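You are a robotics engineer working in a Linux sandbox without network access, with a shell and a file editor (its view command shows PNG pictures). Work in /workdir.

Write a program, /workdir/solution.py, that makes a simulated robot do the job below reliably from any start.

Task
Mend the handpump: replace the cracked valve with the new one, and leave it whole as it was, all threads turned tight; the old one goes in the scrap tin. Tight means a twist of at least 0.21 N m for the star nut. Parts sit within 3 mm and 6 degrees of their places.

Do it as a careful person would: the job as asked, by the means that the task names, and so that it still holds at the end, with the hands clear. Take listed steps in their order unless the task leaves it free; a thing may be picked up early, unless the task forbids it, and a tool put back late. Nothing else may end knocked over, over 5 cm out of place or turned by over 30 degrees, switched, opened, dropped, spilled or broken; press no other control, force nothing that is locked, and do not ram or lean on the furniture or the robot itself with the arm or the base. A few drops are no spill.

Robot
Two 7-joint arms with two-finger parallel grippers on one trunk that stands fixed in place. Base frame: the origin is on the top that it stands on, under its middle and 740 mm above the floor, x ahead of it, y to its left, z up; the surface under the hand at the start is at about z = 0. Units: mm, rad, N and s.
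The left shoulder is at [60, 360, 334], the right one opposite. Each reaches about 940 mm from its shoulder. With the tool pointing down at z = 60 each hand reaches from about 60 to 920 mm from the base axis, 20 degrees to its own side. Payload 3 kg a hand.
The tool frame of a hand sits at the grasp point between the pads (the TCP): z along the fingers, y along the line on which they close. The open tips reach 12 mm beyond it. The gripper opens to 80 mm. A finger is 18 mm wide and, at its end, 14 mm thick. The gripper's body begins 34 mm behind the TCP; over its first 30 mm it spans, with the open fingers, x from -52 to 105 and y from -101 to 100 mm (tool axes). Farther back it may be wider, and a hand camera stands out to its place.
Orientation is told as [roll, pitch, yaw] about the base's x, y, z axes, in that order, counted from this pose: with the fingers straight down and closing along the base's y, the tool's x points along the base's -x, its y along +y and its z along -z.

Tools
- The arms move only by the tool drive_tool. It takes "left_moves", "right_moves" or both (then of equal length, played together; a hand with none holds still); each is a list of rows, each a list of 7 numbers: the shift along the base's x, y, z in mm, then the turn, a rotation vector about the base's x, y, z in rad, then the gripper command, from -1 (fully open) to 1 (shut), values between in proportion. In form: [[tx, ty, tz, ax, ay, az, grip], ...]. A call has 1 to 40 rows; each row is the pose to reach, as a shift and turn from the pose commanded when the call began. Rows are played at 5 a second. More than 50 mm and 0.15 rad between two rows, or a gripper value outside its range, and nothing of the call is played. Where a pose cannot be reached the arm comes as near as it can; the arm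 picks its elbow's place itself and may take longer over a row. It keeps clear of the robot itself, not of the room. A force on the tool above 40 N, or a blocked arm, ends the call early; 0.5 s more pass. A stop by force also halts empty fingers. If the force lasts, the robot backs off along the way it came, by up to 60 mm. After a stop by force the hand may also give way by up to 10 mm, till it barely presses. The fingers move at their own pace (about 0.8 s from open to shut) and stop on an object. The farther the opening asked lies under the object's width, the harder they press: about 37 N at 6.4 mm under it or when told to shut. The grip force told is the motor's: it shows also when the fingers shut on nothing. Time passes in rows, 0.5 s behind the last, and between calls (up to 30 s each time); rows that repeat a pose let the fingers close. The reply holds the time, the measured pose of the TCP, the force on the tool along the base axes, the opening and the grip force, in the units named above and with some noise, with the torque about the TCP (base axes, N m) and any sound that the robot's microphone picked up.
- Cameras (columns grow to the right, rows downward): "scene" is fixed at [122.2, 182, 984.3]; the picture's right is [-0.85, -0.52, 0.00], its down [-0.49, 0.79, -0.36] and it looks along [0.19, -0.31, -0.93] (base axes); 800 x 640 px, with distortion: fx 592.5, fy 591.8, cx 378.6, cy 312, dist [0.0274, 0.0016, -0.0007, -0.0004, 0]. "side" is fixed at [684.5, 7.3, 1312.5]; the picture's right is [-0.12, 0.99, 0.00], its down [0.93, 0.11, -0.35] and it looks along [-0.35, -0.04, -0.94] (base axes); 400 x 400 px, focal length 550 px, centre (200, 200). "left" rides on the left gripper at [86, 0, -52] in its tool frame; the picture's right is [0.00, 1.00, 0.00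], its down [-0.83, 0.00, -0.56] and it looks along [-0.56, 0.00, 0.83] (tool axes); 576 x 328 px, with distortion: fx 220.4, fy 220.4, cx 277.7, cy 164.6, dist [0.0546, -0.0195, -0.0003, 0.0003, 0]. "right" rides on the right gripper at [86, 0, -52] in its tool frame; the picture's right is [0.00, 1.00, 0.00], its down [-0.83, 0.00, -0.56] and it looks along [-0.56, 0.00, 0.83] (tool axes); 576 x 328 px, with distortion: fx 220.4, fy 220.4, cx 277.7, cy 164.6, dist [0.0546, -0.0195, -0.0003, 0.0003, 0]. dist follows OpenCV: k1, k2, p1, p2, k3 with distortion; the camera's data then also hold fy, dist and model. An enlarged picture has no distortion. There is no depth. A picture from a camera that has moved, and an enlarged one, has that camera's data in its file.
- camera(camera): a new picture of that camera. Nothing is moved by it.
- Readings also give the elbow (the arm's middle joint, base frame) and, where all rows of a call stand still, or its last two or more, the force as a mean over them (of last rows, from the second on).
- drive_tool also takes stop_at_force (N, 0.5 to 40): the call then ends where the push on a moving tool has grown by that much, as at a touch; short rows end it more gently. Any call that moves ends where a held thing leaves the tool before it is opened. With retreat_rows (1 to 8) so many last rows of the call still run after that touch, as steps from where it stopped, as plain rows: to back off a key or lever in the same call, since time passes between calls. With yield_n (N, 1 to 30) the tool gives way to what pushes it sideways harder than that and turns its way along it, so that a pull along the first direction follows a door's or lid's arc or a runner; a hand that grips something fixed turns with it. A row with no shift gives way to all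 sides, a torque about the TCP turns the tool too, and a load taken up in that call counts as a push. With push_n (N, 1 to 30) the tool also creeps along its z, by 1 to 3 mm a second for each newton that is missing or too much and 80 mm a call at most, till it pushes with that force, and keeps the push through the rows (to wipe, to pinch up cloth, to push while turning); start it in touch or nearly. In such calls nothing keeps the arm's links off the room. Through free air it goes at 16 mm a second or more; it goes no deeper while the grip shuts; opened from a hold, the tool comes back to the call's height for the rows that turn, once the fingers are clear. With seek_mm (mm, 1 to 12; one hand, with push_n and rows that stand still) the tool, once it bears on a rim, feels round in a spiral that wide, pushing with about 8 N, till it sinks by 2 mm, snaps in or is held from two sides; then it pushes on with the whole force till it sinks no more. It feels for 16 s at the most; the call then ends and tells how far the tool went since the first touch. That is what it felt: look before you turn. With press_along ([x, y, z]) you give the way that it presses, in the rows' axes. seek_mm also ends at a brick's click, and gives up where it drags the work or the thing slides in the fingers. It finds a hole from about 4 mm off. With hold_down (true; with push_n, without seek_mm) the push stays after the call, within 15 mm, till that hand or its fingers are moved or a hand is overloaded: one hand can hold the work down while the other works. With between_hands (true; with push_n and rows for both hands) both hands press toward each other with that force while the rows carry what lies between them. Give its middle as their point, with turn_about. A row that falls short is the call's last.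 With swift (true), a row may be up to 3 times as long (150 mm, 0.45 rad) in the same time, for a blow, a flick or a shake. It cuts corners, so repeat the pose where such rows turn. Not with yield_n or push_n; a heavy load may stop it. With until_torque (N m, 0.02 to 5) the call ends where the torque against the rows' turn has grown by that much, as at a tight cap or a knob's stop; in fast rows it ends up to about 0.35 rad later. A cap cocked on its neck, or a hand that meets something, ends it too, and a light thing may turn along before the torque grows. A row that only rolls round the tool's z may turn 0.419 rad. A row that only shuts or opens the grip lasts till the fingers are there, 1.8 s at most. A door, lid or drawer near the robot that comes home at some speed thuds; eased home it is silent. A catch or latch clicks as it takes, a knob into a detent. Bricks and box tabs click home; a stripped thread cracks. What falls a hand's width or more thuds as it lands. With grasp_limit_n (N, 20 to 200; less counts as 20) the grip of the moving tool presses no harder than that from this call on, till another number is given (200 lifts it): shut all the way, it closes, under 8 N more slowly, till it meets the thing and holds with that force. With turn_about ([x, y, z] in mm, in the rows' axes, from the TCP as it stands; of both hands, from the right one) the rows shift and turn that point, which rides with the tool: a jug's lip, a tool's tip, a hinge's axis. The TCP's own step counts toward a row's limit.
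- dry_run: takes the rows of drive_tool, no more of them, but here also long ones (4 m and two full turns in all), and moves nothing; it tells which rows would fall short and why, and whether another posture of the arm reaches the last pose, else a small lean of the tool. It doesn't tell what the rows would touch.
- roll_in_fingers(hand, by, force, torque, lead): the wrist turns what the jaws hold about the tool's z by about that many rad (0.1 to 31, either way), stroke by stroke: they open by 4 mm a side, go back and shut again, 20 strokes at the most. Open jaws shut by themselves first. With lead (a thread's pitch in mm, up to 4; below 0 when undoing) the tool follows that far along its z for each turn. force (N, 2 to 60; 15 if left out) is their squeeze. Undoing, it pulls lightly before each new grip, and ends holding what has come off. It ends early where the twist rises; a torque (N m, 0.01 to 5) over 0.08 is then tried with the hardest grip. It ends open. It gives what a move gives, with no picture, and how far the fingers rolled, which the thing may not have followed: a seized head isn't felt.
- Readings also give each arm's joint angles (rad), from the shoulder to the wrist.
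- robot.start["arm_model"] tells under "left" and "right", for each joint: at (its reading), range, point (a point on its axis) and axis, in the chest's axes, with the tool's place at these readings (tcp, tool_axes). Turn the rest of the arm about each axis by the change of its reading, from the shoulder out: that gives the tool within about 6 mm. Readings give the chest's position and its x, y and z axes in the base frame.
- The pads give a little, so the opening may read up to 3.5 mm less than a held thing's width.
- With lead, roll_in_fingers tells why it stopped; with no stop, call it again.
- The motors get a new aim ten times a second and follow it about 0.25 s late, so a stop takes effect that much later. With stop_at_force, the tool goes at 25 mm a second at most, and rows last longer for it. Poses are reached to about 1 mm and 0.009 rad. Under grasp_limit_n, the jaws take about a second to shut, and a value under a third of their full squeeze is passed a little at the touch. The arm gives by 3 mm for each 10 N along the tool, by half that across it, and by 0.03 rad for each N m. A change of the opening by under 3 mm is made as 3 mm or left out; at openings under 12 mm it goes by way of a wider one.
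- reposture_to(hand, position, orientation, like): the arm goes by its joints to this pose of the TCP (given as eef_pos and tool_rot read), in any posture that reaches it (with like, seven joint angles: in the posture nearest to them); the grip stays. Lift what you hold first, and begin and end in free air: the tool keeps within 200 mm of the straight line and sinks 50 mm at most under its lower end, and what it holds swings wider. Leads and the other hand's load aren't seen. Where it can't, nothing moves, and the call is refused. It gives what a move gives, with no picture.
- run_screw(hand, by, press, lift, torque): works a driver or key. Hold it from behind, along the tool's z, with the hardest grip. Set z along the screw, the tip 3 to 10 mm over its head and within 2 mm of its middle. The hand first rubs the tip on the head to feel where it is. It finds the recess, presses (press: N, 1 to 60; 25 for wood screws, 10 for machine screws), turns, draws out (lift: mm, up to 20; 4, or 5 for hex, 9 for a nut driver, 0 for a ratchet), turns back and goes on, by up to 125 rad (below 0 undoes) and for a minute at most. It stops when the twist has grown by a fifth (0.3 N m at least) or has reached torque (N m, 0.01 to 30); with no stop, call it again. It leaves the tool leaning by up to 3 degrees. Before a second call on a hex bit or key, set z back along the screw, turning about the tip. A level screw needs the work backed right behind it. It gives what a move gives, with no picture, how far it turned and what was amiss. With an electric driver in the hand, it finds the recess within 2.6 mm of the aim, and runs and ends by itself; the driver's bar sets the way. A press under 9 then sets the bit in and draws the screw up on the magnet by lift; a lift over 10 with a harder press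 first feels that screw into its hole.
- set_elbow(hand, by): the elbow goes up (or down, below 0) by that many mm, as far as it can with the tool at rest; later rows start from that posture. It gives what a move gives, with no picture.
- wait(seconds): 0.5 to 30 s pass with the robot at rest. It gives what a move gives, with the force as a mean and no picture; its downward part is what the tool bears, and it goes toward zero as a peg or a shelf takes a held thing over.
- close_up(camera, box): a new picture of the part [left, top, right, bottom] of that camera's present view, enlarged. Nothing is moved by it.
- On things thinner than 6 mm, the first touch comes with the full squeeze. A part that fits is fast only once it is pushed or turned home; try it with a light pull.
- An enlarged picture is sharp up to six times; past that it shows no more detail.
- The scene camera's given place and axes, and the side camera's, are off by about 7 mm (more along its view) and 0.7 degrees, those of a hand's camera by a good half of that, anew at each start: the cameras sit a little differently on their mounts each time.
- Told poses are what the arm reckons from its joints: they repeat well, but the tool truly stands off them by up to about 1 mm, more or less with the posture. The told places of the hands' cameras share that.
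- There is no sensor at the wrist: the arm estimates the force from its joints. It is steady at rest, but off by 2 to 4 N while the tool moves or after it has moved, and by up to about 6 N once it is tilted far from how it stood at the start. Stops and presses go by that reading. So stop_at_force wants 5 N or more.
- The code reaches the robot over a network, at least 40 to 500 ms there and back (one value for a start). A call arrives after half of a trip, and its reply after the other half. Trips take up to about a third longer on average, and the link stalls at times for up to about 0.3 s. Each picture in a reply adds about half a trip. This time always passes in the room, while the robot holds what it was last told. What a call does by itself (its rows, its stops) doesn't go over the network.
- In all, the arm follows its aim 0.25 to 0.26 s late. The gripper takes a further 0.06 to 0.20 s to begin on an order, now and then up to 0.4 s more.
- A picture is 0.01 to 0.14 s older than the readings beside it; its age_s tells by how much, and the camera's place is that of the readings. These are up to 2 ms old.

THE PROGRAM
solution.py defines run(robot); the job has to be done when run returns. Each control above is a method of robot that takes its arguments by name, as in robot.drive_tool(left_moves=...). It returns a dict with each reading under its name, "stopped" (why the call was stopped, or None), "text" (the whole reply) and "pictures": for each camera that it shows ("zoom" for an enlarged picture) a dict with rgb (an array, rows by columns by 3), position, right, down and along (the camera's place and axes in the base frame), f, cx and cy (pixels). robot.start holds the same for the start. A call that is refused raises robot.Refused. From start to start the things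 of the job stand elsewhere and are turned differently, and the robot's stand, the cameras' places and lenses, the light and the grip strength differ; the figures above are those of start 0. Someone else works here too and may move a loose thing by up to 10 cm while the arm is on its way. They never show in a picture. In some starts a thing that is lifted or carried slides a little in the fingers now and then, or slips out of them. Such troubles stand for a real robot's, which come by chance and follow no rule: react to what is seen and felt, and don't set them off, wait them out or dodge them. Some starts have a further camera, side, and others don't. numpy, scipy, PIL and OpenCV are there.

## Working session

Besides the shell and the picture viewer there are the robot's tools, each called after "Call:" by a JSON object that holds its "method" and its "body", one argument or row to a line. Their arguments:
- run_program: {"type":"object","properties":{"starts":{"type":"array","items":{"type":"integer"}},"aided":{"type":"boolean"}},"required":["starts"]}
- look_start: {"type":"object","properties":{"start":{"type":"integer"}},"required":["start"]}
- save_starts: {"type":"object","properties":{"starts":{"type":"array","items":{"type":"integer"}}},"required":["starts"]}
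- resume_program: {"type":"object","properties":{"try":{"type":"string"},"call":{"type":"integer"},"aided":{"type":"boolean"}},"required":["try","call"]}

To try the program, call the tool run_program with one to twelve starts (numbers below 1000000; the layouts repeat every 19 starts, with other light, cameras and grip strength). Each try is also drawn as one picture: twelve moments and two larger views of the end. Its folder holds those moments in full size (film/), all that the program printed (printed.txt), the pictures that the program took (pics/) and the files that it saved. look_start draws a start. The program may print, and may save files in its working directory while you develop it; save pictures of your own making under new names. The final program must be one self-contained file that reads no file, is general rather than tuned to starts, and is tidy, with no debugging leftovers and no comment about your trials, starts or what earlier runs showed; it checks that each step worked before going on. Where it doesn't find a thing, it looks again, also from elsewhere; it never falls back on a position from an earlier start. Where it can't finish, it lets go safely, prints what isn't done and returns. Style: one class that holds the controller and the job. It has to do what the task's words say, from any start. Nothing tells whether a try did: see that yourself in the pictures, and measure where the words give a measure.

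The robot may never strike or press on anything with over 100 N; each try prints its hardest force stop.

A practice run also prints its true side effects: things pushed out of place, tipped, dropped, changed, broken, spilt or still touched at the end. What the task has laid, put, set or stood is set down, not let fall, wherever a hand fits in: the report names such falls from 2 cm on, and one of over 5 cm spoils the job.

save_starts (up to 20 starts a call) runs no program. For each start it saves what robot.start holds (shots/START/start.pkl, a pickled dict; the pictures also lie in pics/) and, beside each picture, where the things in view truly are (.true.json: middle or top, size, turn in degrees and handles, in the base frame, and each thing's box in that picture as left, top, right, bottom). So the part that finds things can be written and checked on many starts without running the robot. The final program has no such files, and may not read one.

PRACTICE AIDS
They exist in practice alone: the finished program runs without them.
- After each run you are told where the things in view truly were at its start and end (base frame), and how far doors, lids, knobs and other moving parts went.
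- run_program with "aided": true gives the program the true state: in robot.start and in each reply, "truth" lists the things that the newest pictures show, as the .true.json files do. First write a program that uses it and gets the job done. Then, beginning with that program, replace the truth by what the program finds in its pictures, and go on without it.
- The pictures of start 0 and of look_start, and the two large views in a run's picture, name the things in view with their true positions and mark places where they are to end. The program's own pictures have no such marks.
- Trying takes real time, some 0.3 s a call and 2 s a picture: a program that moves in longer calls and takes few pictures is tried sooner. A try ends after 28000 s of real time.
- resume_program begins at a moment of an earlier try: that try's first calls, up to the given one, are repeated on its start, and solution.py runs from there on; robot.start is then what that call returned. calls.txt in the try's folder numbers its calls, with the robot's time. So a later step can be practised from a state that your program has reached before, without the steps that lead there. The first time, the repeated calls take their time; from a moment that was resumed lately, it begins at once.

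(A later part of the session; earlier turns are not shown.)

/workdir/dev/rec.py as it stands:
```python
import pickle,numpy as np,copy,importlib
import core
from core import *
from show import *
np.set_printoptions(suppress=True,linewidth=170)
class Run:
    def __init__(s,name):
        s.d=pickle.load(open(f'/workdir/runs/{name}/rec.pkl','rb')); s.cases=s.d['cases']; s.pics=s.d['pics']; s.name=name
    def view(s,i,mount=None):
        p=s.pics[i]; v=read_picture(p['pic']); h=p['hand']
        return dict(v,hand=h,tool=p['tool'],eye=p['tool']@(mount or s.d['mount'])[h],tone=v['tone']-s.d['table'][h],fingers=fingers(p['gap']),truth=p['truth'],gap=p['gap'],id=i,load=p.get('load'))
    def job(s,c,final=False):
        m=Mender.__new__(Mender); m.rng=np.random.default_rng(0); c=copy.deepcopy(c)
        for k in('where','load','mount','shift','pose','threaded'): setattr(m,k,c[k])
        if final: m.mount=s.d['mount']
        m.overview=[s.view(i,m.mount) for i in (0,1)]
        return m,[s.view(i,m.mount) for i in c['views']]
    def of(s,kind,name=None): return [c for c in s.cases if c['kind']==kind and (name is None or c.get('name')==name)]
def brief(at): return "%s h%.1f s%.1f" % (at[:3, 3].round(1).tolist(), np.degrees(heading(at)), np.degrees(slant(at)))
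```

```bash
cd /workdir/dev; wc -l core.py tail.py t6.py t7.py rec.py; sed -n 1,420p core.py
```

```text
 1354 core.py
  152 tail.py
   52 t6.py
   33 t7.py
   19 rec.py
 1610 total
"""Mends the handpump: nuts and barrel off, valves swapped, barrel and nuts back on.

Each thing is a set of convex solids. The hand cameras find it by its colours and then by its
edges, and the same solids keep the hands clear of it. A thing's place is a 4 x 4 frame with its
origin in the middle of its foot. A hand's pose is [x, y, z, yaw, tilt]: the jaws always close
along a level line, and a positive tilt leans the wrist toward the hand's camera.
"""
import heapq
import itertools

import cv2
import numpy as np
from scipy.spatial import ConvexHull
from scipy.spatial.transform import Rotation

rad = np.radians
SIDE = {"right": -1, "left": 1}
DOWN = np.diag([-1.0, 1.0, -1.0])
UP = np.array([0.0, 0.0, 1.0, 0.0, 0.0])
PAD = np.array([0.0, 0.0, 5.5])     # the point of the pads that is put on a part's axis
CAMERA = np.array([[0, -0.8269, -0.5624, 86.4], [1, 0, 0, 0], [0, -0.5624, 0.8269, -52], [0, 0, 0, 1]])  # in the tool
IN_REACH = "every row is in reach"
FAR = 60.0                          # distances are not measured beyond this
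GREEN, RED, ORANGE, BROWN, GREY, BORE = range(1, 7)
WORKSPACE = (300, 0, 50), (380, 580, 80)    # its middle and half its size
LOOKOUTS = (380, 300, 90), (330, 210, 40), (420, 400, 20), (420, 230, 130)
STANDBYS = (440, 500, 60), (480, 460, 30), (500, 400, 45)

STUD_Y = 72.0                       # the pump's measures, in the frame of its base
SEAT_Z, BARREL_Z, NUT_Z = 50.0, 54.0, 64.0
THREAD, PITCH = 7.7, 1.25           # a nut's travel from tight to free, and per turn
TIN_FLOOR = 4.0
TILTS = rad(-62), rad(47)           # how far a hand may lean, and stay clear of the table
NUT_TILT = rad(25)                  # keeps the hand off the barrel
STROKE = rad(45)
STROKES = int(THREAD / PITCH * 2 * np.pi / STROKE)
TIGHT = 0.21                        # N m
TWIST_ERROR = 0.12                  # N m, of a reading


# ---------------------------------------------------------------- geometry

def turn(yaw, tilt=0.0):
    c, s, ct, st = np.cos(yaw), np.sin(yaw), np.cos(tilt), np.sin(tilt)
    return np.array([[c * ct, -s, -c * st], [s * ct, c, -s * st], [st, 0, ct]])


def frame(point, rot=np.eye(3)):
    at = np.eye(4)
    at[:3, :3], at[:3, 3] = rot, point[:3]
    return at


def put(at, points):
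    return np.asarray(points, float) @ at[:3, :3].T + at[:3, 3]


def nudge(at, step, pivot):
    """The frame shifted by step[:3] and turned about the pivot by step[3:]."""
    rot = cv2.Rodrigues(np.array(step[3:], float))[0]
    return frame(pivot + step[:3] + rot @ (at[:3, 3] - pivot), rot @ at[:3, :3])


def wrap(angle):
    return (angle + np.pi) % (2 * np.pi) - np.pi


def heading(at):
    return np.arctan2(at[1, 0], at[0, 0])


def slant(at):
    return np.arccos(np.clip(at[2, 2], -1, 1))


def tool_frame(pose):
    return frame(pose, turn(pose[3], pose[4]) @ DOWN)


def pad_pose(point, yaw, tilt):
    return np.array([*(point - turn(yaw, tilt) @ DOWN @ PAD), yaw, tilt])


def high_pose(hand, ahead, aside, yaw):
    return np.array([ahead, aside * SIDE[hand], 345, -SIDE[hand] * rad(yaw), 0])


def trace(poses, step, swing):
    """Poses along the straight legs between the given ones, without the first."""
    path = []
    for a, b in zip(poses, poses[1:]):
        n = int(max(np.linalg.norm(b[:3] - a[:3]) / step, np.hypot(*(b[3:] - a[3:])) / swing)) + 1
        path += [a + (b - a) * k / n for k in range(1, n + 1)]
    return path


def detours(start, goal):
    """Ways between two poses, short and low ones first: straight, over the top, or round by the table's middle."""
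    top, ways = max(start[2], goal[2]), [[goal]]
    for z in [(start[2] + goal[2]) / 2 - 1, top] + [z for z in (90, 130, 180, 240, 300, 360) if z > top + 20]:
        a, b = start + UP * (z - start[2]), goal + UP * (z - goal[2])
        vias = [np.array([x, *via[1:]]) for x in (270, 360) for via in ((a + b) / 2, (a + 5 * b) / 6, a)]
        if z < top:
            ways += [[via, goal] for via in vias]
        else:
            ways += [[a + (b - a) * share, goal] for share in (0.2, 0.4, 0.6, 0.8)]
            ways += [[a, b, goal]] + [[a, via, b, goal] for via in vias]
    return sorted(ways, key=lambda way: np.linalg.norm(np.diff([start, *way], axis=0)[:, :3] * [1, 1, 1.5], axis=1).sum())


def cheapest(options, extra):
    """Gives (cost, ...) options by rising cost, adding an extra cost that is worked out only when it matters."""
    waiting = []
    for rank, (cost, *rest) in enumerate(sorted(options, key=lambda option: option[0]) + [(np.inf,)]):
        while waiting and waiting[0][0] <= cost:
            total, _, option = heapq.heappop(waiting)
            yield total, *option
        if cost == np.inf:
            return
        cost += extra(*rest)
        if cost < np.inf:
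            heapq.heappush(waiting, (cost, rank, rest))


# ---------------------------------------------------------------- shapes

def ring(radius, z, x=0.0, y=0.0, n=24):
    a = np.arange(n) * 2 * np.pi / n
    return np.stack([x + radius * np.cos(a), y + radius * np.sin(a), np.full(n, float(z))], 1)


def hoop(radius, x, z, lean):
    return ring(radius, 0, n=12) @ turn(0, -rad(lean)).T + [x, 0, z]


def lens(wide, tip, z):
    return np.vstack([ring(wide, z), ring(tip, z, y=STUD_Y), ring(tip, z, y=-STUD_Y)])


def box(low, high):
    return np.array(list(itertools.product(*zip(low, high))), float)


def solid(colour, *points):
    points = np.vstack(points)
    hull = ConvexHull(points)
    return {"colour": colour, "points": points[hull.vertices], "low": points.min(0), "high": points.max(0),
            "planes": np.unique(hull.equations.round(4), axis=0)}


def depth_outside(piece, points):
    return (points @ piece["planes"][:, :3].T + piece["planes"][:, 3]).max(1)


def shape(solids, marks=(), grips=()):
    """marks: closed curves that show as edges; grips: (height on the axis, width)."""
    points = np.vstack([piece["points"] for piece in solids])
    return {"solids": solids, "marks": list(marks), "grips": grips, "points": points,
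            "middle": (points.min(0) + points.max(0)) / 2, "size": np.ptp(points, axis=0).max() / 2}


def skin(model, step):
    """Points on the surface, about a step apart."""
    found = []
    for piece in model["solids"]:
        grid = np.array(list(itertools.product(*[np.linspace(a, b, int((b - a) / step) + 2)
                                                 for a, b in zip(piece["low"], piece["high"])])))
        found += [piece["points"], grid[np.abs(depth_outside(piece, grid) + step / 2) < step / 2 + 0.1]]
    found = np.vstack(found)
    return found[np.unique((found / 5).round(), axis=0, return_index=True)[1]]


def joined(members):
    return shape([solid(p["colour"], p["points"] + shift) for model, shift in members for p in model["solids"]],
                 [mark + shift for model, shift in members for mark in model["marks"]])


def valve(disc, knob):
    return shape([solid(disc, ring(32, 0, n=36), ring(32, 3.2, n=36)),
                  solid(knob, ring(9.9, 3.2), ring(10.5, 19.5), ring(9.7, 21))],
                 [ring(9.7, 21)], [(14.5, 22), (1.6, 64)])


def fingers(gap):
    half = gap / 2
    pad = np.array([[9, half + y, z] for y, z in ((-0.3, -5.6), (9.3, -5.6), (9.3, 9.4), (-0.3, 9.4))])
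    tip = box((-9, half - 0.3, -5.6), (9, half + 14.2, 9.4))
    stem = np.vstack([box((-10, half + 7, -7), (10, half + 17, -6.5)), box((-12, half + 8, -45), (12, half + 32, -26))])
    return shape([solid(0, p * [1, s, 1]) for p in (tip, stem) for s in (1, -1)], [pad, pad * [1, -1, 1]])


NUT = shape([solid(RED, ring(15.4, 3.8), ring(15.4, 14.7), ring(14.6, 16)), solid(RED, ring(8.5, 0), ring(8.5, 4.5))],
            [ring(14.6, 16), ring(4.3, 16), ring(4.3, 0)], [(12, 31)])
BARREL = shape([solid(GREEN, lens(42.8, 16.7, 0), lens(43.4, 17.3, 1.6), lens(43.4, 17.3, 7), lens(42, 16, 10)),
                solid(GREEN, ring(28, 5, n=36), ring(28.3, 135, n=36)),
                solid(GREEN, hoop(10.8, -20, 92, 90), hoop(10.8, -57, 92, 90)),
                solid(GREEN, hoop(10.8, -57, 92, 90), hoop(10.8, -67, 86.7, 45), hoop(10.8, -75.3, 66, 0)),
                solid(GREEN, box((20, -9, 101), (45, 9, 135))),
                solid(BORE, ring(28.3, 135, n=36), ring(28.3, 135.1, n=36))],
               [ring(22.5, 135, n=36), ring(4.2, 10, y=STUD_Y), ring(4.2, 10, y=-STUD_Y)],
               [(106, 57), (122, 57), (65, 57), (32, 57)])
BASE = shape([solid(GREEN, box((-74.5, -58.8, 0), (54.5, 58.8, 6.6))), solid(GREEN, ring(30, 3), ring(30, 42)),
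              solid(GREEN, lens(43.2, 17, 40.6), lens(43.2, 17, 49.2)),
              solid(ORANGE, hoop(10.8, 25, 24, 90), hoop(10.8, 74, 24, 90)),
              *[solid(0, ring(4, 49, y=y, n=8), ring(3.5, 77, y=y, n=8)) for y in (STUD_Y, -STUD_Y)]],
             [ring(37.1, 52.6, n=36)])
SHAPES = {
    "left nut": NUT, "right nut": NUT, "barrel": BARREL, "base": BASE,
    "old valve": valve(BROWN, GREEN), "new valve": valve(ORANGE, ORANGE),
    "pump": joined([(BASE, [0, 0, 0]), (BARREL, [0, 0, BARREL_Z]), *[(NUT, [0, y, NUT_Z]) for y in (STUD_Y, -STUD_Y)]]),
    "tin": shape([solid(0, box(low, high)) for low, high in (
        ((-65, -50, 0), (65, 50, 2)), ((-65, -50, 0), (-62, 50, 30)), ((62, -50, 0), (65, 50, 30)),
        ((-65, -50, 0), (65, -47, 30)), ((-65, 47, 0), (65, 50, 30)))]),
    "leaflet": shape([solid(GREY, box((0, -210, 0), (3, 210, 297)) @ turn(0, -rad(27)).T + [0, 0, 1.4]),
                      solid(0, box((10, -160, 0), (193, 160, 1)), box((105, -160, 200), (110, 160, 201)))]),
    "robot": shape([solid(0, ring(52, 0), ring(52, 1000)), solid(0, box((-65, -30, 80), (85, 30, 135))),
                    *[solid(0, box((-94, y - 95, 0), (132, y + 95, 60))) for y in (-360, 360)],
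                    *[solid(0, ring(72, 0, 60, y), ring(72, 420, 60, y)) for y in (-360, 360)]])}
LOOKS = dict(SHAPES, tin=shape([solid(GREY, [[0, 0, 0]], *[ring(8, 30, x, y) for x in (-56.5, 56.5) for y in (-41.5, 41.5)])]))
LOOSE = ("barrel", "old valve", "new valve", "left nut", "right nut")
SKINS = {name: skin(SHAPES[name], 11) for name in LOOSE}
PALM = skin(shape([solid(0, box((-21, -102, -60), (21, 102, -34)), box((-32, -102, -100), (32, 102, -70))),
                   solid(0, box((-52, -18, -82), (-28, 18, -46))),
                   solid(0, box((72, -14, -86), (92, 14, -51)), box((92, -14, -86), (107, 14, -66))),
                   solid(0, box((-48, -128, -155), (15, -45, -108))),
                   solid(0, ring(46, -106), ring(46, -230))]), 17)
FINGER = np.vstack([box((-9, 0, z), (9, 14, z + 6)) for z in (-6, 6)] + [box((-10, 9, -34), (10, 28, -20)), [[0, 0, 12]]])


def finger_points(gap):
    one = FINGER + [0, gap / 2, 0]
    return np.vstack([one, one * [1, -1, 1]])


def distance(points, things):
    """The least distance from the points to the (shape, frame) pairs."""
    least = FAR
    for model, at in things:
        local = (points - at[:3, 3]) @ at[:3, :3]
        low, high = local.min(0) - least, local.max(0) + least
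        for piece in model["solids"]:
            if (piece["low"] < high).all() and (piece["high"] > low).all():
                margin = max(least, 0)
                near = local[((local > piece["low"] - margin) & (local < piece["high"] + margin)).all(1)]
                least = min(least, depth_outside(piece, near).min(initial=FAR))
    return least


def middle(model, at):
    return put(at, model["middle"])


def lowest(model, at):
    return (model["points"] @ at[2, :3]).min() + at[2, 3]


def upright_tilt(held):
    """The hand's tilt at which the held part is upright."""
    return np.arctan2(-held[0, 2], -held[2, 2])


def holding_pose(model, held, point, yaw, tilt):
    """The hand's pose that sets the held part down on the point."""
    at = tool_frame([0, 0, 0, yaw, tilt]) @ held
    foot = at[:2, 3] if slant(at) < 0.4 else middle(model, at)[:2]
    return np.array([*(point - np.array([*foot, lowest(model, at)])), yaw, tilt])


# ---------------------------------------------------------------- pictures

def read_picture(picture):
    """A picture without its distortion, as Lab colours and as tone (log R/G, log B/G, log G)."""
    f, centre, rgb = picture["f"], np.array([picture["cx"], picture["cy"]]), picture["rgb"]
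    if np.any(picture.get("dist", 0)):
        given, plain = (np.array([[f, 0, centre[0]], [0, fy, centre[1]], [0, 0, 1]]) for fy in (picture["fy"], f))
        maps = cv2.initUndistortRectifyMap(given, np.array(picture["dist"], float), None, plain, rgb.shape[1::-1], cv2.CV_32FC1)
        rgb = cv2.remap(rgb, *maps, cv2.INTER_LINEAR, borderMode=cv2.BORDER_REPLICATE)
    rgb = rgb.astype(np.float32)
    red, green, blue = np.log(cv2.GaussianBlur(rgb, (0, 0), 0.8) + 4).transpose(2, 0, 1)
    return {"told": frame(picture["position"], np.array([picture[axis] for axis in ("right", "down", "along")], float).T),
            "f": f, "centre": centre, "tone": np.dstack([red - green, blue - green, green]),
            "lab": cv2.GaussianBlur(cv2.cvtColor(rgb / 255, cv2.COLOR_RGB2Lab), (0, 0), 0.8)}


def project(view, points):
    seen = (points - view["eye"][:3, 3]) @ view["eye"][:3, :3]
    return seen[..., :2] / np.maximum(seen[..., 2:], 8) * view["f"] + view["centre"]


def scale_at(view, point):
    """Pixels per mm."""
    return view["f"] / max(30, (point - view["eye"][:3, 3]) @ view["eye"][:3, 2])


def sample(image, pixels, outside=0):
    pixels = pixels.astype(np.float32)
    return cv2.remap(image, pixels[..., 0], pixels[..., 1], cv2.INTER_LINEAR, borderValue=(outside,) * 3)


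def fill(image, pixels, value):
    cv2.fillConvexPoly(image, cv2.convexHull((pixels * 8).astype(np.int32)), value, shift=3)


def colour_evidence(tone):
    """For each colour from -1 (surely not) to 1; tone is counted from the table's. Black may be the barrel's bore."""
    u, v, light = tone.transpose(2, 0, 1)
    red = (u + 0.6 * v - 0.3) / 0.08
    return np.clip([0 * u, np.maximum((-0.2 - u) / 0.06, np.minimum(0, (-2.2 - light) / 0.3)), red,
                    np.minimum((u - v - 0.38) / 0.1, -red),
                    np.min([(-0.95 - light) / 0.2, u / 0.05, -red, (v + 0.3) / 0.1], 0),
                    np.minimum((v - u - 0.11) / 0.05, (u + 0.25) / 0.06), np.maximum(0, (-1.5 - light) / 0.3)], -1, 1)


def cover(view, points, size):
    """The pixels that a convex solid covers, also where it reaches behind the camera."""
    mask, depth = np.zeros(size[::-1], np.uint8), (points - view["eye"][:3, 3]) @ view["eye"][:3, 2] - 8
    front, back = depth > 0, depth <= 0
    if front.any():
        share = depth[front, None] / (depth[front, None] - depth[back])
        cuts = points[front, None] + (points[back] - points[front, None]) * share[..., None]
        fill(mask, project(view, np.vstack([points[front], cuts.reshape(-1, 3)])).clip(-4000, 4000), 1)
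    return cv2.dilate(mask, np.ones((3, 3))) > 0


def weigh(view, model, others, shrink, away=np.inf):
    """A smaller copy of the view with the evidence for a shape that is about so far from the camera.

    Things of the same colour give no evidence for it, and things in front of it little against it.
    """
    size = (round(view["tone"].shape[1] / shrink), round(view["tone"].shape[0] / shrink))
    small = dict(view, f=view["f"] / shrink, centre=(view["centre"] + 0.5) / shrink - 0.5)
    evidence = colour_evidence(cv2.resize(view["tone"], size, interpolation=cv2.INTER_AREA))
    for other, at in others:
        for piece in other["solids"]:
            mask = cover(small, put(at, piece["points"]), size)
            if depth_outside(piece, put(np.linalg.inv(at), view["eye"][None, :3, 3]))[0] < away - model["size"] / 2:
                evidence[:, mask] = np.maximum(evidence[:, mask], 0 if other is view["fingers"] else -0.2)
            for colour in [piece["colour"]] if 0 < piece["colour"] < GREY else range(GREEN, BORE):
                evidence[colour][mask] = np.minimum(evidence[colour][mask], 0.15)
    if model is SHAPES["leaflet"]:
        evidence[GREY] = np.maximum(evidence[GREY], evidence[GREEN])
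    return dict(small, evidence=evidence)


def overlap(model, at, view):
    """The evidence inside a shape's outline less that just outside it; and how far that inside agrees (-1 to 1)."""
    pieces = [(put(at, piece["points"]), piece["colour"]) for piece in model["solids"] if piece["colour"]]
    pieces.sort(key=lambda p: -np.sum((p[0].mean(0) - view["eye"][:3, 3]) ** 2))
    pixels = [project(view, points) for points, _ in pieces]
    size, every = view["evidence"].shape[:0:-1], np.vstack(pixels)
    low, high = np.clip(every.min(0) - 5, 0, size).astype(int), np.clip(every.max(0) + 7, 0, size).astype(int)
    if (high <= low).any():
        return 0.0, 0.0
    label = np.zeros((high - low)[::-1], np.uint8)
    for outline, (_, colour) in zip(pixels, pieces):
        fill(label, outline - low, colour)
    window = view["evidence"][:, low[1]:high[1], low[0]:high[0]]
    inside = np.take_along_axis(window, label[None], 0)
    border = (cv2.dilate(label, np.ones((11, 11))) > 0) & (cv2.dilate(label, np.ones((5, 5))) == 0)
    total = float(inside.sum() - 2 * (window[model["solids"][0]["colour"]][border] - 0.15).clip(0).sum())
    return total, total / (np.abs(inside).sum() + 10)


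def peaks(model, views, height, count):
    """The places at that height where the views agree best on the shape's colours."""
    grid = np.mgrid[-40:660:5, -560:561:5, height:height + 1].reshape(3, 140, -1).transpose(1, 2, 0)
    colours = list({piece["colour"] for piece in model["solids"]} - {BORE})
    heat = sum(sample(view["evidence"][colours].max(0), project(view, grid)) for view in views)
    blur = model["size"] / 10
    heat = cv2.GaussianBlur(heat, (0, 0), blur) - cv2.GaussianBlur(heat, (0, 0), 2 * blur)
    top = (heat == cv2.dilate(heat, np.ones((9, 9)))) & (heat > 0.02)
    return list(grid[top][np.argsort(-heat[top])[:count]])


def attitudes(model, point, loose):
    """Frames of a shape with its middle at the point, in all the ways that it may stand or lie."""
    spins = 1 if loose and model is not BARREL else 12
    rots = [turn(a * 2 * np.pi / spins) for a in range(spins)]
    if loose:
        rots += [turn(0, np.pi)] + [turn(rad(a), rad(t)) @ turn(rad(s)) for a in range(0, 360, 30)
                                    for t in (25, 55, 90, 140)[:3 if spins > 1 else 4]
                                    for s in range(0, 360, 60 if spins > 1 else 360)]
    return [frame(point - rot @ model["middle"], rot) for rot in rots]


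def grounded(model, at, moves):
    """The frame raised out of the table; or set on it, if the moves keep its height."""
    height = lowest(model, at)
    return frame(at[:3, 3] - [0, 0, min(height, 0) if moves[:, 2].any() else height], at[:3, :3])


def climb(score, at, moves, pivot, tries, rng):
    """A random search with shrinking steps for the frame with the best score."""
    best, at = score(at)
    for size in np.geomspace(1, 0.06, tries):
        step = size * (rng.normal(size=len(moves)) * (rng.random(len(moves)) < 0.55)) @ moves
        value, trial = score(nudge(at, step, put(at, pivot)))
        if value > best:
            best, at = value, trial
    return best, at


def hidden(points, eye, things):
    covered = np.zeros(len(points), bool)
    for model, at in things:
        local, source = put(np.linalg.inv(at), points), put(np.linalg.inv(at), eye)
        for piece in model["solids"]:
            normals, offsets = piece["planes"][:, :3], piece["planes"][:, 3] + 0.25
            a, b = local @ normals.T + offsets, normals @ source + offsets
            share = a / np.where(a == b, 1e-9, a - b)
            covered |= np.where(a > b, share, 0).max(1).clip(0) < np.where(a <= b, share, 1).min(1).clip(max=1)
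    return covered


def edge_points(model, at, view, blockers):
    """Points (in the shape's frame) on its visible outlines and marks, and the normals in the picture."""
    curves = [piece["points"][cv2.convexHull(project(view, put(at, piece["points"])).astype(np.float32),
                                             returnPoints=False).ravel()] for piece in model["solids"]] + model["marks"]
    a, b = np.vstack(curves), np.vstack([np.roll(curve, -1, 0) for curve in curves])
    along = project(view, put(at, b)) - project(view, put(at, a))
```

```bash
cd /workdir/dev; sed -n 420,880p core.py
```

```text
    along = project(view, put(at, b)) - project(view, put(at, a))
    length = np.linalg.norm(along, axis=1).clip(1e-6, 1500)
    ends = np.cumsum(length)
    spots = np.arange(1, ends[-1], np.clip(ends[-1] / 300, 2, 8))
    k = np.searchsorted(ends, spots)
    points = b[k] + (a[k] - b[k]) * ((ends[k] - spots) / length[k])[:, None]
    normals = along[k, ::-1] * [-1, 1] / np.linalg.norm(along[k], axis=1, keepdims=True).clip(1e-6)
    pixels = project(view, put(at, points))
    keep = ((pixels > 12) & (pixels < np.array(view["lab"].shape[1::-1]) - 12)).all(1)
    keep[keep] = ~hidden(put(at, points[keep]), view["eye"][:3, 3], [(model, at)] + blockers)
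    return points[keep], normals[keep]


def nearest_edges(view, pixels, normals, reach):
    """How far along each normal the likeliest edge lies, and how clear it is (0 to 1)."""
    steps = np.arange(-int(reach) - 3, int(reach) + 4.0)
    lines = pixels[:, None] + steps[:, None] * normals[:, None]
    profile = sum(sample(view["lab"], lines + side * normals[:, None, ::-1] * [-1, 1]) for side in (-2, 0, 2)) / 3
    slope = np.linalg.norm((profile[:, 2:] - profile[:, :-2]) * [0.6, 1, 1], axis=2)
    before, here, after, steps = slope[:, :-2], slope[:, 1:-1], slope[:, 2:], steps[2:-2]
    strength = here * (here >= before) * (here >= after)
    best = np.arange(len(pixels)), (np.sqrt(strength) * np.exp(-0.5 * (steps / reach) ** 2)).argmax(1)
    bend = np.minimum(before[best] - 2 * here[best] + after[best], -1e-6)
    return steps[best[1]] + np.clip(0.5 * (before[best] - after[best]) / bend, -0.5, 0.5), np.clip(strength[best] / 6, 0, 1)


def fit_edges(place, count, reaches):
    """Fits unknowns of unit spread to edges. place(x) lists (shape, frame, view, blockers).

    Returns the unknowns and the share of the outlines that lies on edges in the pictures.
    """
    x, share = np.zeros(count), 0.0
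    for reach in reaches:
        found, limits, weights, hits = {}, [], [], []
        for k, (model, at, view, blockers) in enumerate(place(x)):
            points, normals = edge_points(model, at, view, blockers)
            if len(points) >= 8:
                pixels, scale = project(view, put(at, points)), scale_at(view, put(at, points).mean(0))
                error = 0.5 + 0.25 * scale
                shift, clear = nearest_edges(view, pixels, normals, max(2, reach * scale))
                found[k] = points, normals / error, pixels + normals * shift[:, None]
                weights.append(clear * min(1, 40 / len(points)))
                limits.append(np.full(len(points), max(1, 0.3 * reach * scale / error)))
                hits.append((np.abs(shift) < 1.6 * error) * np.minimum(1, 1.6 * clear))
        if not found:
            return x, 0.0
        weights, limits, share = np.concatenate(weights), np.concatenate(limits), np.concatenate(hits).mean()

        def misses(unknowns):
            return np.concatenate([((project(view, put(at, found[k][0])) - found[k][2]) * found[k][1]).sum(1)
                                   for k, (_, at, view, _) in enumerate(place(unknowns)) if k in found])
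        miss, step = misses(x), np.zeros(count)
        slope = np.stack([(misses(x + 0.01 * unit) - miss) / 0.01 for unit in np.eye(count)], 1)
        for k in range(6):
            weight = weights / (1 + ((miss + slope @ step) / (limits * max(1, 3 - k))) ** 2)
            step = -np.linalg.solve(slope.T @ (slope * weight[:, None]) + np.eye(count), slope.T @ (weight * miss) + x)
        x = x + step
    return x, share


def standing(shift, spin=0.0):
    """Moves of a thing that keeps its height and stays upright."""
    return np.diag([shift, shift, 0, 0, 0, spin])[[0, 1, 5]]


def tumbling(shift, spin):
    return np.diag([shift] * 3 + [spin] * 3)


# ---------------------------------------------------------------- the controller and the job

class Mender:
    def __init__(self, robot):
        self.robot, self.now = robot, robot.start
        self.rng = np.random.default_rng(0)
        self.where = {"robot": np.eye(4)}               # the frames of the things that stand
        self.load = {}                                  # hand: (name, frame in the tool, width)
        self.mount = {hand: CAMERA for hand in SIDE}    # how each camera truly sits in its tool
        self.shift = {hand: np.zeros(3) for hand in SIDE}   # makes both arms agree on the pump's place
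        self.bias = {hand: np.zeros(3) for hand in SIDE}    # makes a tool's readings agree with its camera's
        self.table_tone, self.overview = {}, []
        self.threaded = {hand + " nut" for hand in SIDE}
        self.refusals = {}
        self.pose = {hand: np.zeros(5) for hand in SIDE}
        self.aim, self.opening = {}, {hand: self.gap(hand) for hand in SIDE}
        for hand in SIDE:
            self.take_reading(hand)

    # ------------------------------------------------------------ moving

    def gap(self, hand):
        return self.now[hand + "_finger_gap"]

    def tool(self, hand):
        return frame(self.now[hand + "_eef_pos"] + self.bias[hand] + self.shift[hand],
                     Rotation.from_euler("xyz", self.now[hand + "_tool_rot"]).as_matrix() @ DOWN)

    def take_reading(self, hand, at=None):
        """Counts further moves from the measured pose."""
        at, yaw = self.tool(hand) if at is None else at, self.pose[hand][3]
        yaw += wrap(np.arctan2(-at[0, 1], at[1, 1]) - yaw)
        self.aim[hand], self.pose[hand] = at, np.array([*at[:3, 3], yaw, np.arctan2(-at[2, 0], -at[2, 2])])

    def rows(self, hand, steps):
        aim = self.aim[hand]
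        return [[*map(float, pose[:3] - aim[:3, 3]),
                 *map(float, Rotation.from_matrix(tool_frame(pose)[:3, :3] @ aim[:3, :3].T).as_rotvec()),
                 float(np.clip(1 - gap / 40, -1, 1))] for pose, gap in steps]

    def play(self, hand, steps, **options):
        """Plays (pose, opening) steps; False if they were stopped. Raises if the load is lost."""
        while steps:
            count = 1
            while count < min(40, len(steps)) and abs(steps[count][0][3] - self.pose[hand][3]) < 2.6:
                count += 1
            self.now = self.robot.drive_tool(**{hand + "_moves": self.rows(hand, steps[:count])}, **options)
            (pose, self.opening[hand]), steps = steps[count - 1], steps[count:]
            self.aim[hand], self.pose[hand] = tool_frame(pose), pose.copy()
            stopped = self.now["stopped"]
            if stopped:
                self.take_reading(hand)
            if hand in self.load and (self.gap(hand) < self.load[hand][2] - 8 or "left the tool" in (stopped or "")):
                raise RuntimeError("the %s has left the fingers" % self.load.pop(hand)[0])
            if stopped:
                return False
        return True

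    def move(self, hand, *poses, gap=None, step=40.0, rest=0, **options):
        path = trace([self.pose[hand], *poses], step, 0.135) + [poses[-1]] * rest
        return self.play(hand, [(pose, self.opening[hand] if gap is None else gap) for pose in path], **options)

    def grip(self, hand, gap):
        self.play(hand, [(self.pose[hand], gap)] * 2)
        return self.gap(hand)

    def touch_down(self, hand, pose):
        """Lowers the load until it bears; returns how far above the pose that is."""
        if self.move(hand, pose + 5 * UP, step=4, stop_at_force=12):
            self.move(hand, pose - 12 * UP, step=1.3, stop_at_force=8)
        self.take_reading(hand)
        return self.pose[hand][2] - pose[2]

    # ------------------------------------------------------------ planning

    def things(self, *skip):
        return [(SHAPES[name], at) for name, at in self.where.items() if name not in skip]

    def room(self, poses, points, things=None):
        """The least distance of points that ride with the tool from the things and the table."""
        points = np.vstack([put(tool_frame(pose), points) for pose in poses])
        return min(points[:, 2].min(), distance(points, self.things() if things is None else things))

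    def strain(self, hand, pose):
        """How awkward a pose is for the arm; infinite where it is out of the question."""
        back = turn(pose[3], pose[4])[:, 2]
        reach = pose[:3] + 207 * back - [60, 360 * SIDE[hand], 334]
        span = np.linalg.norm(reach)
        twist = abs(pose[3] - np.arctan2(reach[1], reach[0]) + SIDE[hand] * np.pi / 4)
        if not 225 < span < 800 or twist > 2.5:
            return np.inf
        inward = -back[:2] @ reach[:2] / np.linalg.norm(reach[:2])
        return (max(0, 410 - span) / 30 + max(0, span - 600) / 100 + 2 * max(0, twist - 1.3) + 0.2 * twist
                + 2 * abs(pose[4]) + 8 * max(0, inward - 0.15))

    def crowding(self, pose, gap, things, itself=()):
        """How tightly the hand sits among the things round a part, at a pose and above; infinite if it touches."""
        poses = [pose + rise * UP for rise in (0, 20, 40, 65, 90)]
        room = self.room(poses, PALM, things)
        if (min(room, self.room(poses, PALM, itself)) < 4
                or self.room(poses, finger_points(gap), [*things, *itself]) < 1.5):
            return np.inf
        return max(0, 25 - room) / 5

    def dry_run(self, hand, poses):
        steps = [(pose, self.opening[hand]) for pose in trace([self.pose[hand], *poses], 400, 1.5)]
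        return self.robot.dry_run(**{hand + "_moves": self.rows(hand, steps)})["text"]

    def route(self, hand, goal, then=()):
        """Corners of a clear way to the goal, from where the arm can go on to the further poses."""
        points = np.vstack([PALM, finger_points(self.gap(hand))])
        if hand in self.load:
            points = np.vstack([points, put(self.load[hand][1], SKINS[self.load[hand][0]])])
        start = max((self.pose[hand] + rise * UP for rise in range(0, 70, 8)),
                    key=lambda pose: min(12, self.room([pose], points)))
        ends = max(1, min(self.room([start], points), self.room([goal], points)) - 1.5)
        ways, refusals = [[start, *way] for way in detours(start, goal)], 0
        for need in sorted({min(ends, 20), min(ends, 6)}, reverse=True):
            for way in list(ways):
                path = trace(way, 20, 0.15)
                if all(self.room(path[k:k + 3], points) >= need for k in range(0, len(path), 3)):
                    verdict = self.dry_run(hand, way + list(then))
                    if IN_REACH in verdict:
                        return way
                    ways, refusals = [other for other in ways if other is not way], refusals + 1
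                    if refusals >= 10 or "no clear posture" in verdict:
                        return None
        return None

    def travel(self, hand, goal, way=None):
        way = way or self.route(hand, goal)
        if way is None:
            raise RuntimeError("the %s hand has no clear way" % hand)
        if not self.move(hand, *way, step=25 if hand in self.load else 40):
            raise RuntimeError("the %s hand was stopped on its way" % hand)
        if np.linalg.norm(self.tool(hand)[:3, 3] - goal[:3]) > 1.5:
            self.take_reading(hand)
            self.move(hand, goal, step=15)
            if np.linalg.norm(self.tool(hand)[:3, 3] - goal[:3]) > 5:
                self.take_reading(hand)
                raise RuntimeError("the %s hand fell short" % hand)

    def go(self, hand, goal):
        """Travels to the goal if there is a way to it."""
        if np.abs((self.pose[hand] - goal) * [1, 1, 1, 100, 100]).max() < 3:
            return True
        way = self.route(hand, goal)
        if way:
            self.travel(hand, goal, way)
        return bool(way)

    def stand_by(self, hand):
        return any(self.go(hand, high_pose(hand, *post)) for post in STANDBYS)

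    def make_way_for(self, hand):
        self.stand_by("left" if hand == "right" else "right")

    # ------------------------------------------------------------ seeing

    def view(self, hand, point=None, radius=0.0):
        """A picture of a hand's camera: whole, or enlarged about a point (None if that is out of view)."""
        if point is None:
            view = read_picture(self.robot.camera(camera=hand)["pictures"][hand])
        else:
            whole = dict(next(view for view in self.overview if view["hand"] == hand), eye=self.tool(hand) @ self.mount[hand])
            pixel, size = project(whole, point), np.array(whole["lab"].shape[1::-1])
            if (pixel < 0).any() or (pixel > size).any():
                return None
            half = np.clip(radius * scale_at(whole, point), 28, size[1] / 2 - 4) * size / size[1]
            pixel = np.clip(pixel, half, size - half)
            part = [int(k) for k in (*(pixel - half), *(pixel + half))]
            view = read_picture(self.robot.close_up(camera=hand, box=part)["pictures"]["zoom"])
        tool = frame(self.shift[hand]) @ view["told"] @ np.linalg.inv(CAMERA)
        self.bias[hand] += tool[:3, 3] - self.tool(hand)[:3, 3]
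        self.take_reading(hand, tool)
        table = self.table_tone.setdefault(hand, np.median(view["tone"][15:150, 200:380].reshape(-1, 3), axis=0))
        return dict(view, hand=hand, tool=tool, eye=tool @ self.mount[hand], tone=view["tone"] - table,
                    fingers=fingers(self.gap(hand)), load=self.load.get(hand))

    def blockers(self, name, view):
        """The (shape, frame) pairs that may hide a thing in a view; the fingers come last."""
        load = [(SHAPES[load[0]], view["tool"] @ load[1]) for load in [view["load"]] if load and load[0] != name]
        return self.things(name) + load + [(view["fingers"], view["tool"])]

    def close_views(self, hand, name, at):
        view = self.view(hand, middle(SHAPES[name], at), SHAPES[name]["size"] * 1.15 + 14)
        return [view] if view else []

    def calibrate(self, hand, views, pump=None):
        """Finds how a camera sits on its hand, from the pads and from the pump; returns the pump's frame."""
        spread, moves = np.array([3, 3, 7, 0.005, 0.005, 0.005]), np.diag([4, 4, 1, 0, 0, 0.03])[[0, 1, 2, 5]]

        def unpack(x, error):
            return CAMERA @ nudge(error, x[:6] * spread, np.zeros(3)), pump is not None and nudge(pump, x[6:] @ moves, pump[:3, 3])

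        def place(x, error):
            mount, at = unpack(x, error)
            items = []
            for view in views:
                view, grip = dict(view, eye=view["tool"] @ mount), view["fingers"]
                items.append((dict(grip, solids=grip["solids"][:2]), view["tool"], view, []))
                if pump is not None:
                    items.append((SHAPES["pump"], at, view, [(grip, view["tool"])] + self.things("base", "robot", *LOOSE)))
            return items
        starts, reaches = [np.linalg.inv(CAMERA) @ self.mount[hand]], (5, 4, 3, 2, 1.5, 1, 1)
        if pump is None:
            guesses = itertools.product(range(-6, 7, 2), range(-6, 7, 3), range(-10, 11, 5))
            starts, reaches = [frame(guess) for guess in guesses], (2, 2, 1.5, 1, 1)
        fits = [(fit_edges(lambda x: place(x, error), 10, reaches), error) for error in starts]
        (x, share), error = max(fits, key=lambda fit: fit[0][1])
        if share < 0.35:
            raise RuntimeError("the %s camera's pictures do not fit the pads and the pump" % hand)
        self.mount[hand], at = unpack(x, error)
        for view in views:
            view["eye"] = view["tool"] @ self.mount[hand]
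        return at

    def match(self, name, views, seeds, moves, keep=1, tries=120, pivot=None, settle=False):
        """The best few frames of a thing by colour: (evidence, share of the outline that agrees, frame)."""
        model, point = LOOKS[name], middle(SHAPES[name], seeds[0])
        views = [weigh(view, model, self.blockers(name, view), max(1, scale_at(view, point) * model["size"] / 36),
                       np.linalg.norm(point - view["eye"][:3, 3])) for view in views]
        areas = [(scale_at(view, point) * model["size"]) ** 2 for view in views]

        def score(at):
            at = grounded(model, at, moves) if settle else at
            value = sum(overlap(model, at, view)[0] / area for view, area in zip(views, areas))
            return value - (self.misfit(name, at) / 15 if settle and name in LOOSE else 0), at
        pivot = model["middle"] if pivot is None else pivot
        ranked = sorted(map(score, seeds), key=lambda pair: -pair[0])
        ranked = [climb(score, at, moves, pivot, tries // 3, self.rng) for _, at in ranked[:4 * keep]]
        ranked = [climb(score, at, moves / 2, pivot, tries, self.rng) for _, at in sorted(ranked, key=lambda pair: -pair[0])[:keep]]
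        return sorted([(value, max(overlap(model, at, view)[1] for view in views), at)
                       for value, at in ranked], key=lambda item: -item[0])

    def misfit(self, name, at):
        """How far a part that stood so would float in the air or lie within other things."""
        apart = distance(put(at, SKINS[name][::2]), self.things(name))
        return max(0, -apart - 2, min(apart - 3, lowest(SHAPES[name], at) - 1))

    def refine(self, name, views, at, moves, pivot=None):
        """The frame of a thing by its edges, and the share of them that the pictures bear out."""
        model = LOOKS[name]
        pivot, views = put(at, model["middle"] if pivot is None else pivot), [(view, self.blockers(name, view)) for view in views]
        x, share = fit_edges(lambda x: [(model, nudge(at, x @ moves, pivot), *view) for view in views], len(moves), (3, 2, 1.5, 1, 1))
        return nudge(at, x @ moves, pivot), share

    def levelled(self, name, at):
        """The frame stood quite upright, and on the table, where it is so within the pictures' error."""
        model = SHAPES[name]
        if slant(at) * model["size"] < 2.5:
            at = frame(middle(model, at) - turn(heading(at)) @ model["middle"], turn(heading(at)))
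            at[2, 3] *= at[2, 3] > 2.5
        return at

    def confirm(self, name, views):
        """Looks for a thing close to its known place and notes where it is; False if it is not there."""
        at, size = self.where[name], SHAPES[name]["size"]
        if not views:
            return False
        level = slant(at) < 1e-3 and min(abs(at[2, 3]), abs(at[2, 3] - SEAT_Z)) < 1e-3
        spin = 2 / size * (name in ("barrel", "tin"))
        _, agree, matched = self.match(name, views, [at], standing(4, spin) if level else tumbling(1.5, 1 / size))[0]
        moves = standing(3, spin) if level else tumbling(2, 1.5 / size)
        at, share = max((self.refine(name, views, start, moves) for start in (at, matched)), key=lambda fit: fit[1])
        if agree < 0.2 and name != "tin" or share < 0.4:
            return False
        self.where[name] = self.levelled(name, at)
        return True

    def rough_places(self, name, views):
        """The frames in which whole pictures may show a thing, the likeliest first."""
        model, loose = LOOKS[name], name in LOOSE
        moves = tumbling(model["size"] / 5, 0.25) if loose else standing(model["size"] / 4, 0.2)
        if name == "leaflet":
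            groups = [[frame([x, y, 0], turn(yaw)) for x in range(300, 650, 50) for y in range(-400, 401, 50)]
                      for yaw in (-0.5, 0, 0.5)]
        else:
            weighed = [weigh(view, model, self.blockers(name, view), 1) for view in views]
            groups = [attitudes(model, point, loose) for rise in (0, 50)[:1 + loose]
                      for point in peaks(model, weighed, int(model["middle"][2]) + rise, 4)]
        found, places = [self.match(name, views, seeds, moves, settle=True)[0] for seeds in groups], []
        for _, agree, at in sorted(found, key=lambda item: -item[0]):
            point = middle(model, at)
            if (agree > 0.2 and (np.abs(point - WORKSPACE[0]) < WORKSPACE[1]).all()
                    and all(np.linalg.norm(point - middle(model, other)) > model["size"] for other in places)):
                places.append(at)
        return places

    def exact_place(self, name, views, rough):
        """The frame of a thing from enlarged pictures, and the share of its edges that they bear out."""
        model, size, loose = LOOKS[name], SHAPES[name]["size"], name in LOOSE
        moves = tumbling(size / 7, 0.2) if loose else standing(size / 7, 0.15)
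        found = [(-np.inf, 0, rough)]
        for _ in range(2):
            best = max(found, key=lambda item: item[0])[2]
            seeds = attitudes(model, middle(model, best), loose)
            found += self.match(name, views, [best] + seeds, moves, keep=3, tries=40 * len(moves), settle=True)
        best = max(found, key=lambda item: item[0])[2]
        if loose:
            for side in (1, -1):
                flat = [at for at in seeds if side * at[2, 2] > 0.99]
                found += self.match(name, views, flat, moves[[0, 1, 2, 5]], settle=True)
        if name == "barrel":
            for spin in range(45, 360, 45):
                found += self.match(name, views, [best @ frame(np.zeros(3), turn(rad(spin)))], moves / 2, settle=True)
        top = max(value for value, *_ in found)
        moves = tumbling(3, 2 / size) if loose else standing(4, 0.05)
        fits = [(*self.refine(name, views, at, moves), value / max(top, 0.01)) for value, _, at in found[1:]]
        at, share, _ = max(fits, key=lambda fit: fit[1] + fit[2] + 0.04 * (slant(fit[0]) < 0.1))
        return self.levelled(name, at), share

    def lookouts(self):
        """Gives the hands' pictures from where they are, then moves the free ones from one high pose to the next."""
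        yield [self.view(hand) for hand in SIDE]
        for post in LOOKOUTS:
            hands = [hand for hand in SIDE if hand not in self.load
                     and np.abs(self.pose[hand] - high_pose(hand, *post)).max() > 3 and self.go(hand, high_pose(hand, *post))]
            if hands:
                yield [self.view(hand) for hand in hands]

    def find(self, *names):
        """Looks for things all over the table, from further places till each is well seen."""
        whole, close, doubtful = [], {name: [] for name in names}, {}
        for views in self.lookouts():
            whole = whole[-2:] + views
            for name in (name for name in names if name not in self.where):
                fits = []
                for rough in self.rough_places(name, whole)[:3]:
                    at, share = self.inspect(name, rough, [view["hand"] for view in views], close[name])
                    if share > (0.68 if name in LOOSE else 0.3):
                        self.where[name] = at
                        break
                    fits += [(share, at)] * (share > 0.45)
                if fits:
                    doubtful[name] = max(fits, key=lambda fit: fit[0])[1]
            if all(name in self.where for name in names):
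                return
        self.where = {**doubtful, **self.where}
        for name in names:
            if name not in self.where:
                raise RuntimeError("the %s cannot be found" % name)

    def inspect(self, name, rough, hands, close):
        """Adds enlarged pictures of a rough place to the close ones; returns the frame in them and its share."""
        if name == "leaflet":
            return rough, 1.0
        close += [view for hand in hands for view in self.close_views(hand, name, rough)]
        clear = {tuple(view["told"][:3, 3].round(-1)): view for view in close if self.shows(view, name, rough)}
        if not clear:
            return rough, 0.0
        at, share = self.exact_place(name, list(clear.values())[-4:], rough)
        return at, share if len(clear) > 1 or slant(at) == at[2, 3] == 0 else min(share, 0.5)

    def shows(self, view, name, at):
        """Whether a good part of a thing is within the view and not behind others."""
        points = put(at, SHAPES[name]["points"][::3])
        pixels = project(view, points)
        inside = ((pixels > 0) & (pixels < view["lab"].shape[1::-1])).all(1)
        return np.mean(inside & ~hidden(points, view["eye"][:3, 3], self.blockers(name, view))) > 0.4

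    def survey(self):
        """Raises the hands, learns how their cameras sit, and finds the things of the job."""
        for hand in SIDE:
            self.move(hand, self.pose[hand] + UP * max(0, 345 - self.pose[hand][2]), gap=80)
            self.travel(hand, high_pose(hand, *LOOKOUTS[0]))
        self.overview = [self.view(hand) for hand in SIDE]
        for view in self.overview:
            self.calibrate(view["hand"], [view])
        self.find("pump", "leaflet")
        self.note_pump(self.where.pop("pump"))
        self.find("tin", "new valve")

    def note_pump(self, at):
        self.where["base"] = at
        for name in ("barrel", *self.threaded):
            self.where[name] = self.home(name)

    def home(self, name):
        """A part's place in the whole pump."""
        if name.endswith("nut"):
            side = SIDE[name.split()[0]] * np.sign(self.where["base"][1, 1])
            return self.where["base"] @ frame([0, STUD_Y * side, NUT_Z])
        return self.where["base"] @ frame([0, 0, BARREL_Z if name == "barrel" else SEAT_Z])

    def check_load(self, hand, swung=0.0):
        """Measures how the held part sits in the fingers, where it may have slid or swung."""
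        name, held, width = self.load[hand]
        views = self.close_views(hand, name, tool_frame(self.pose[hand]) @ held) or [self.view(hand)]
        self.load[hand] = name, self.fit_load(name, held, views, turn(self.pose[hand][3]), swung), width

    def fit_load(self, name, held, views, axes, swung):
```

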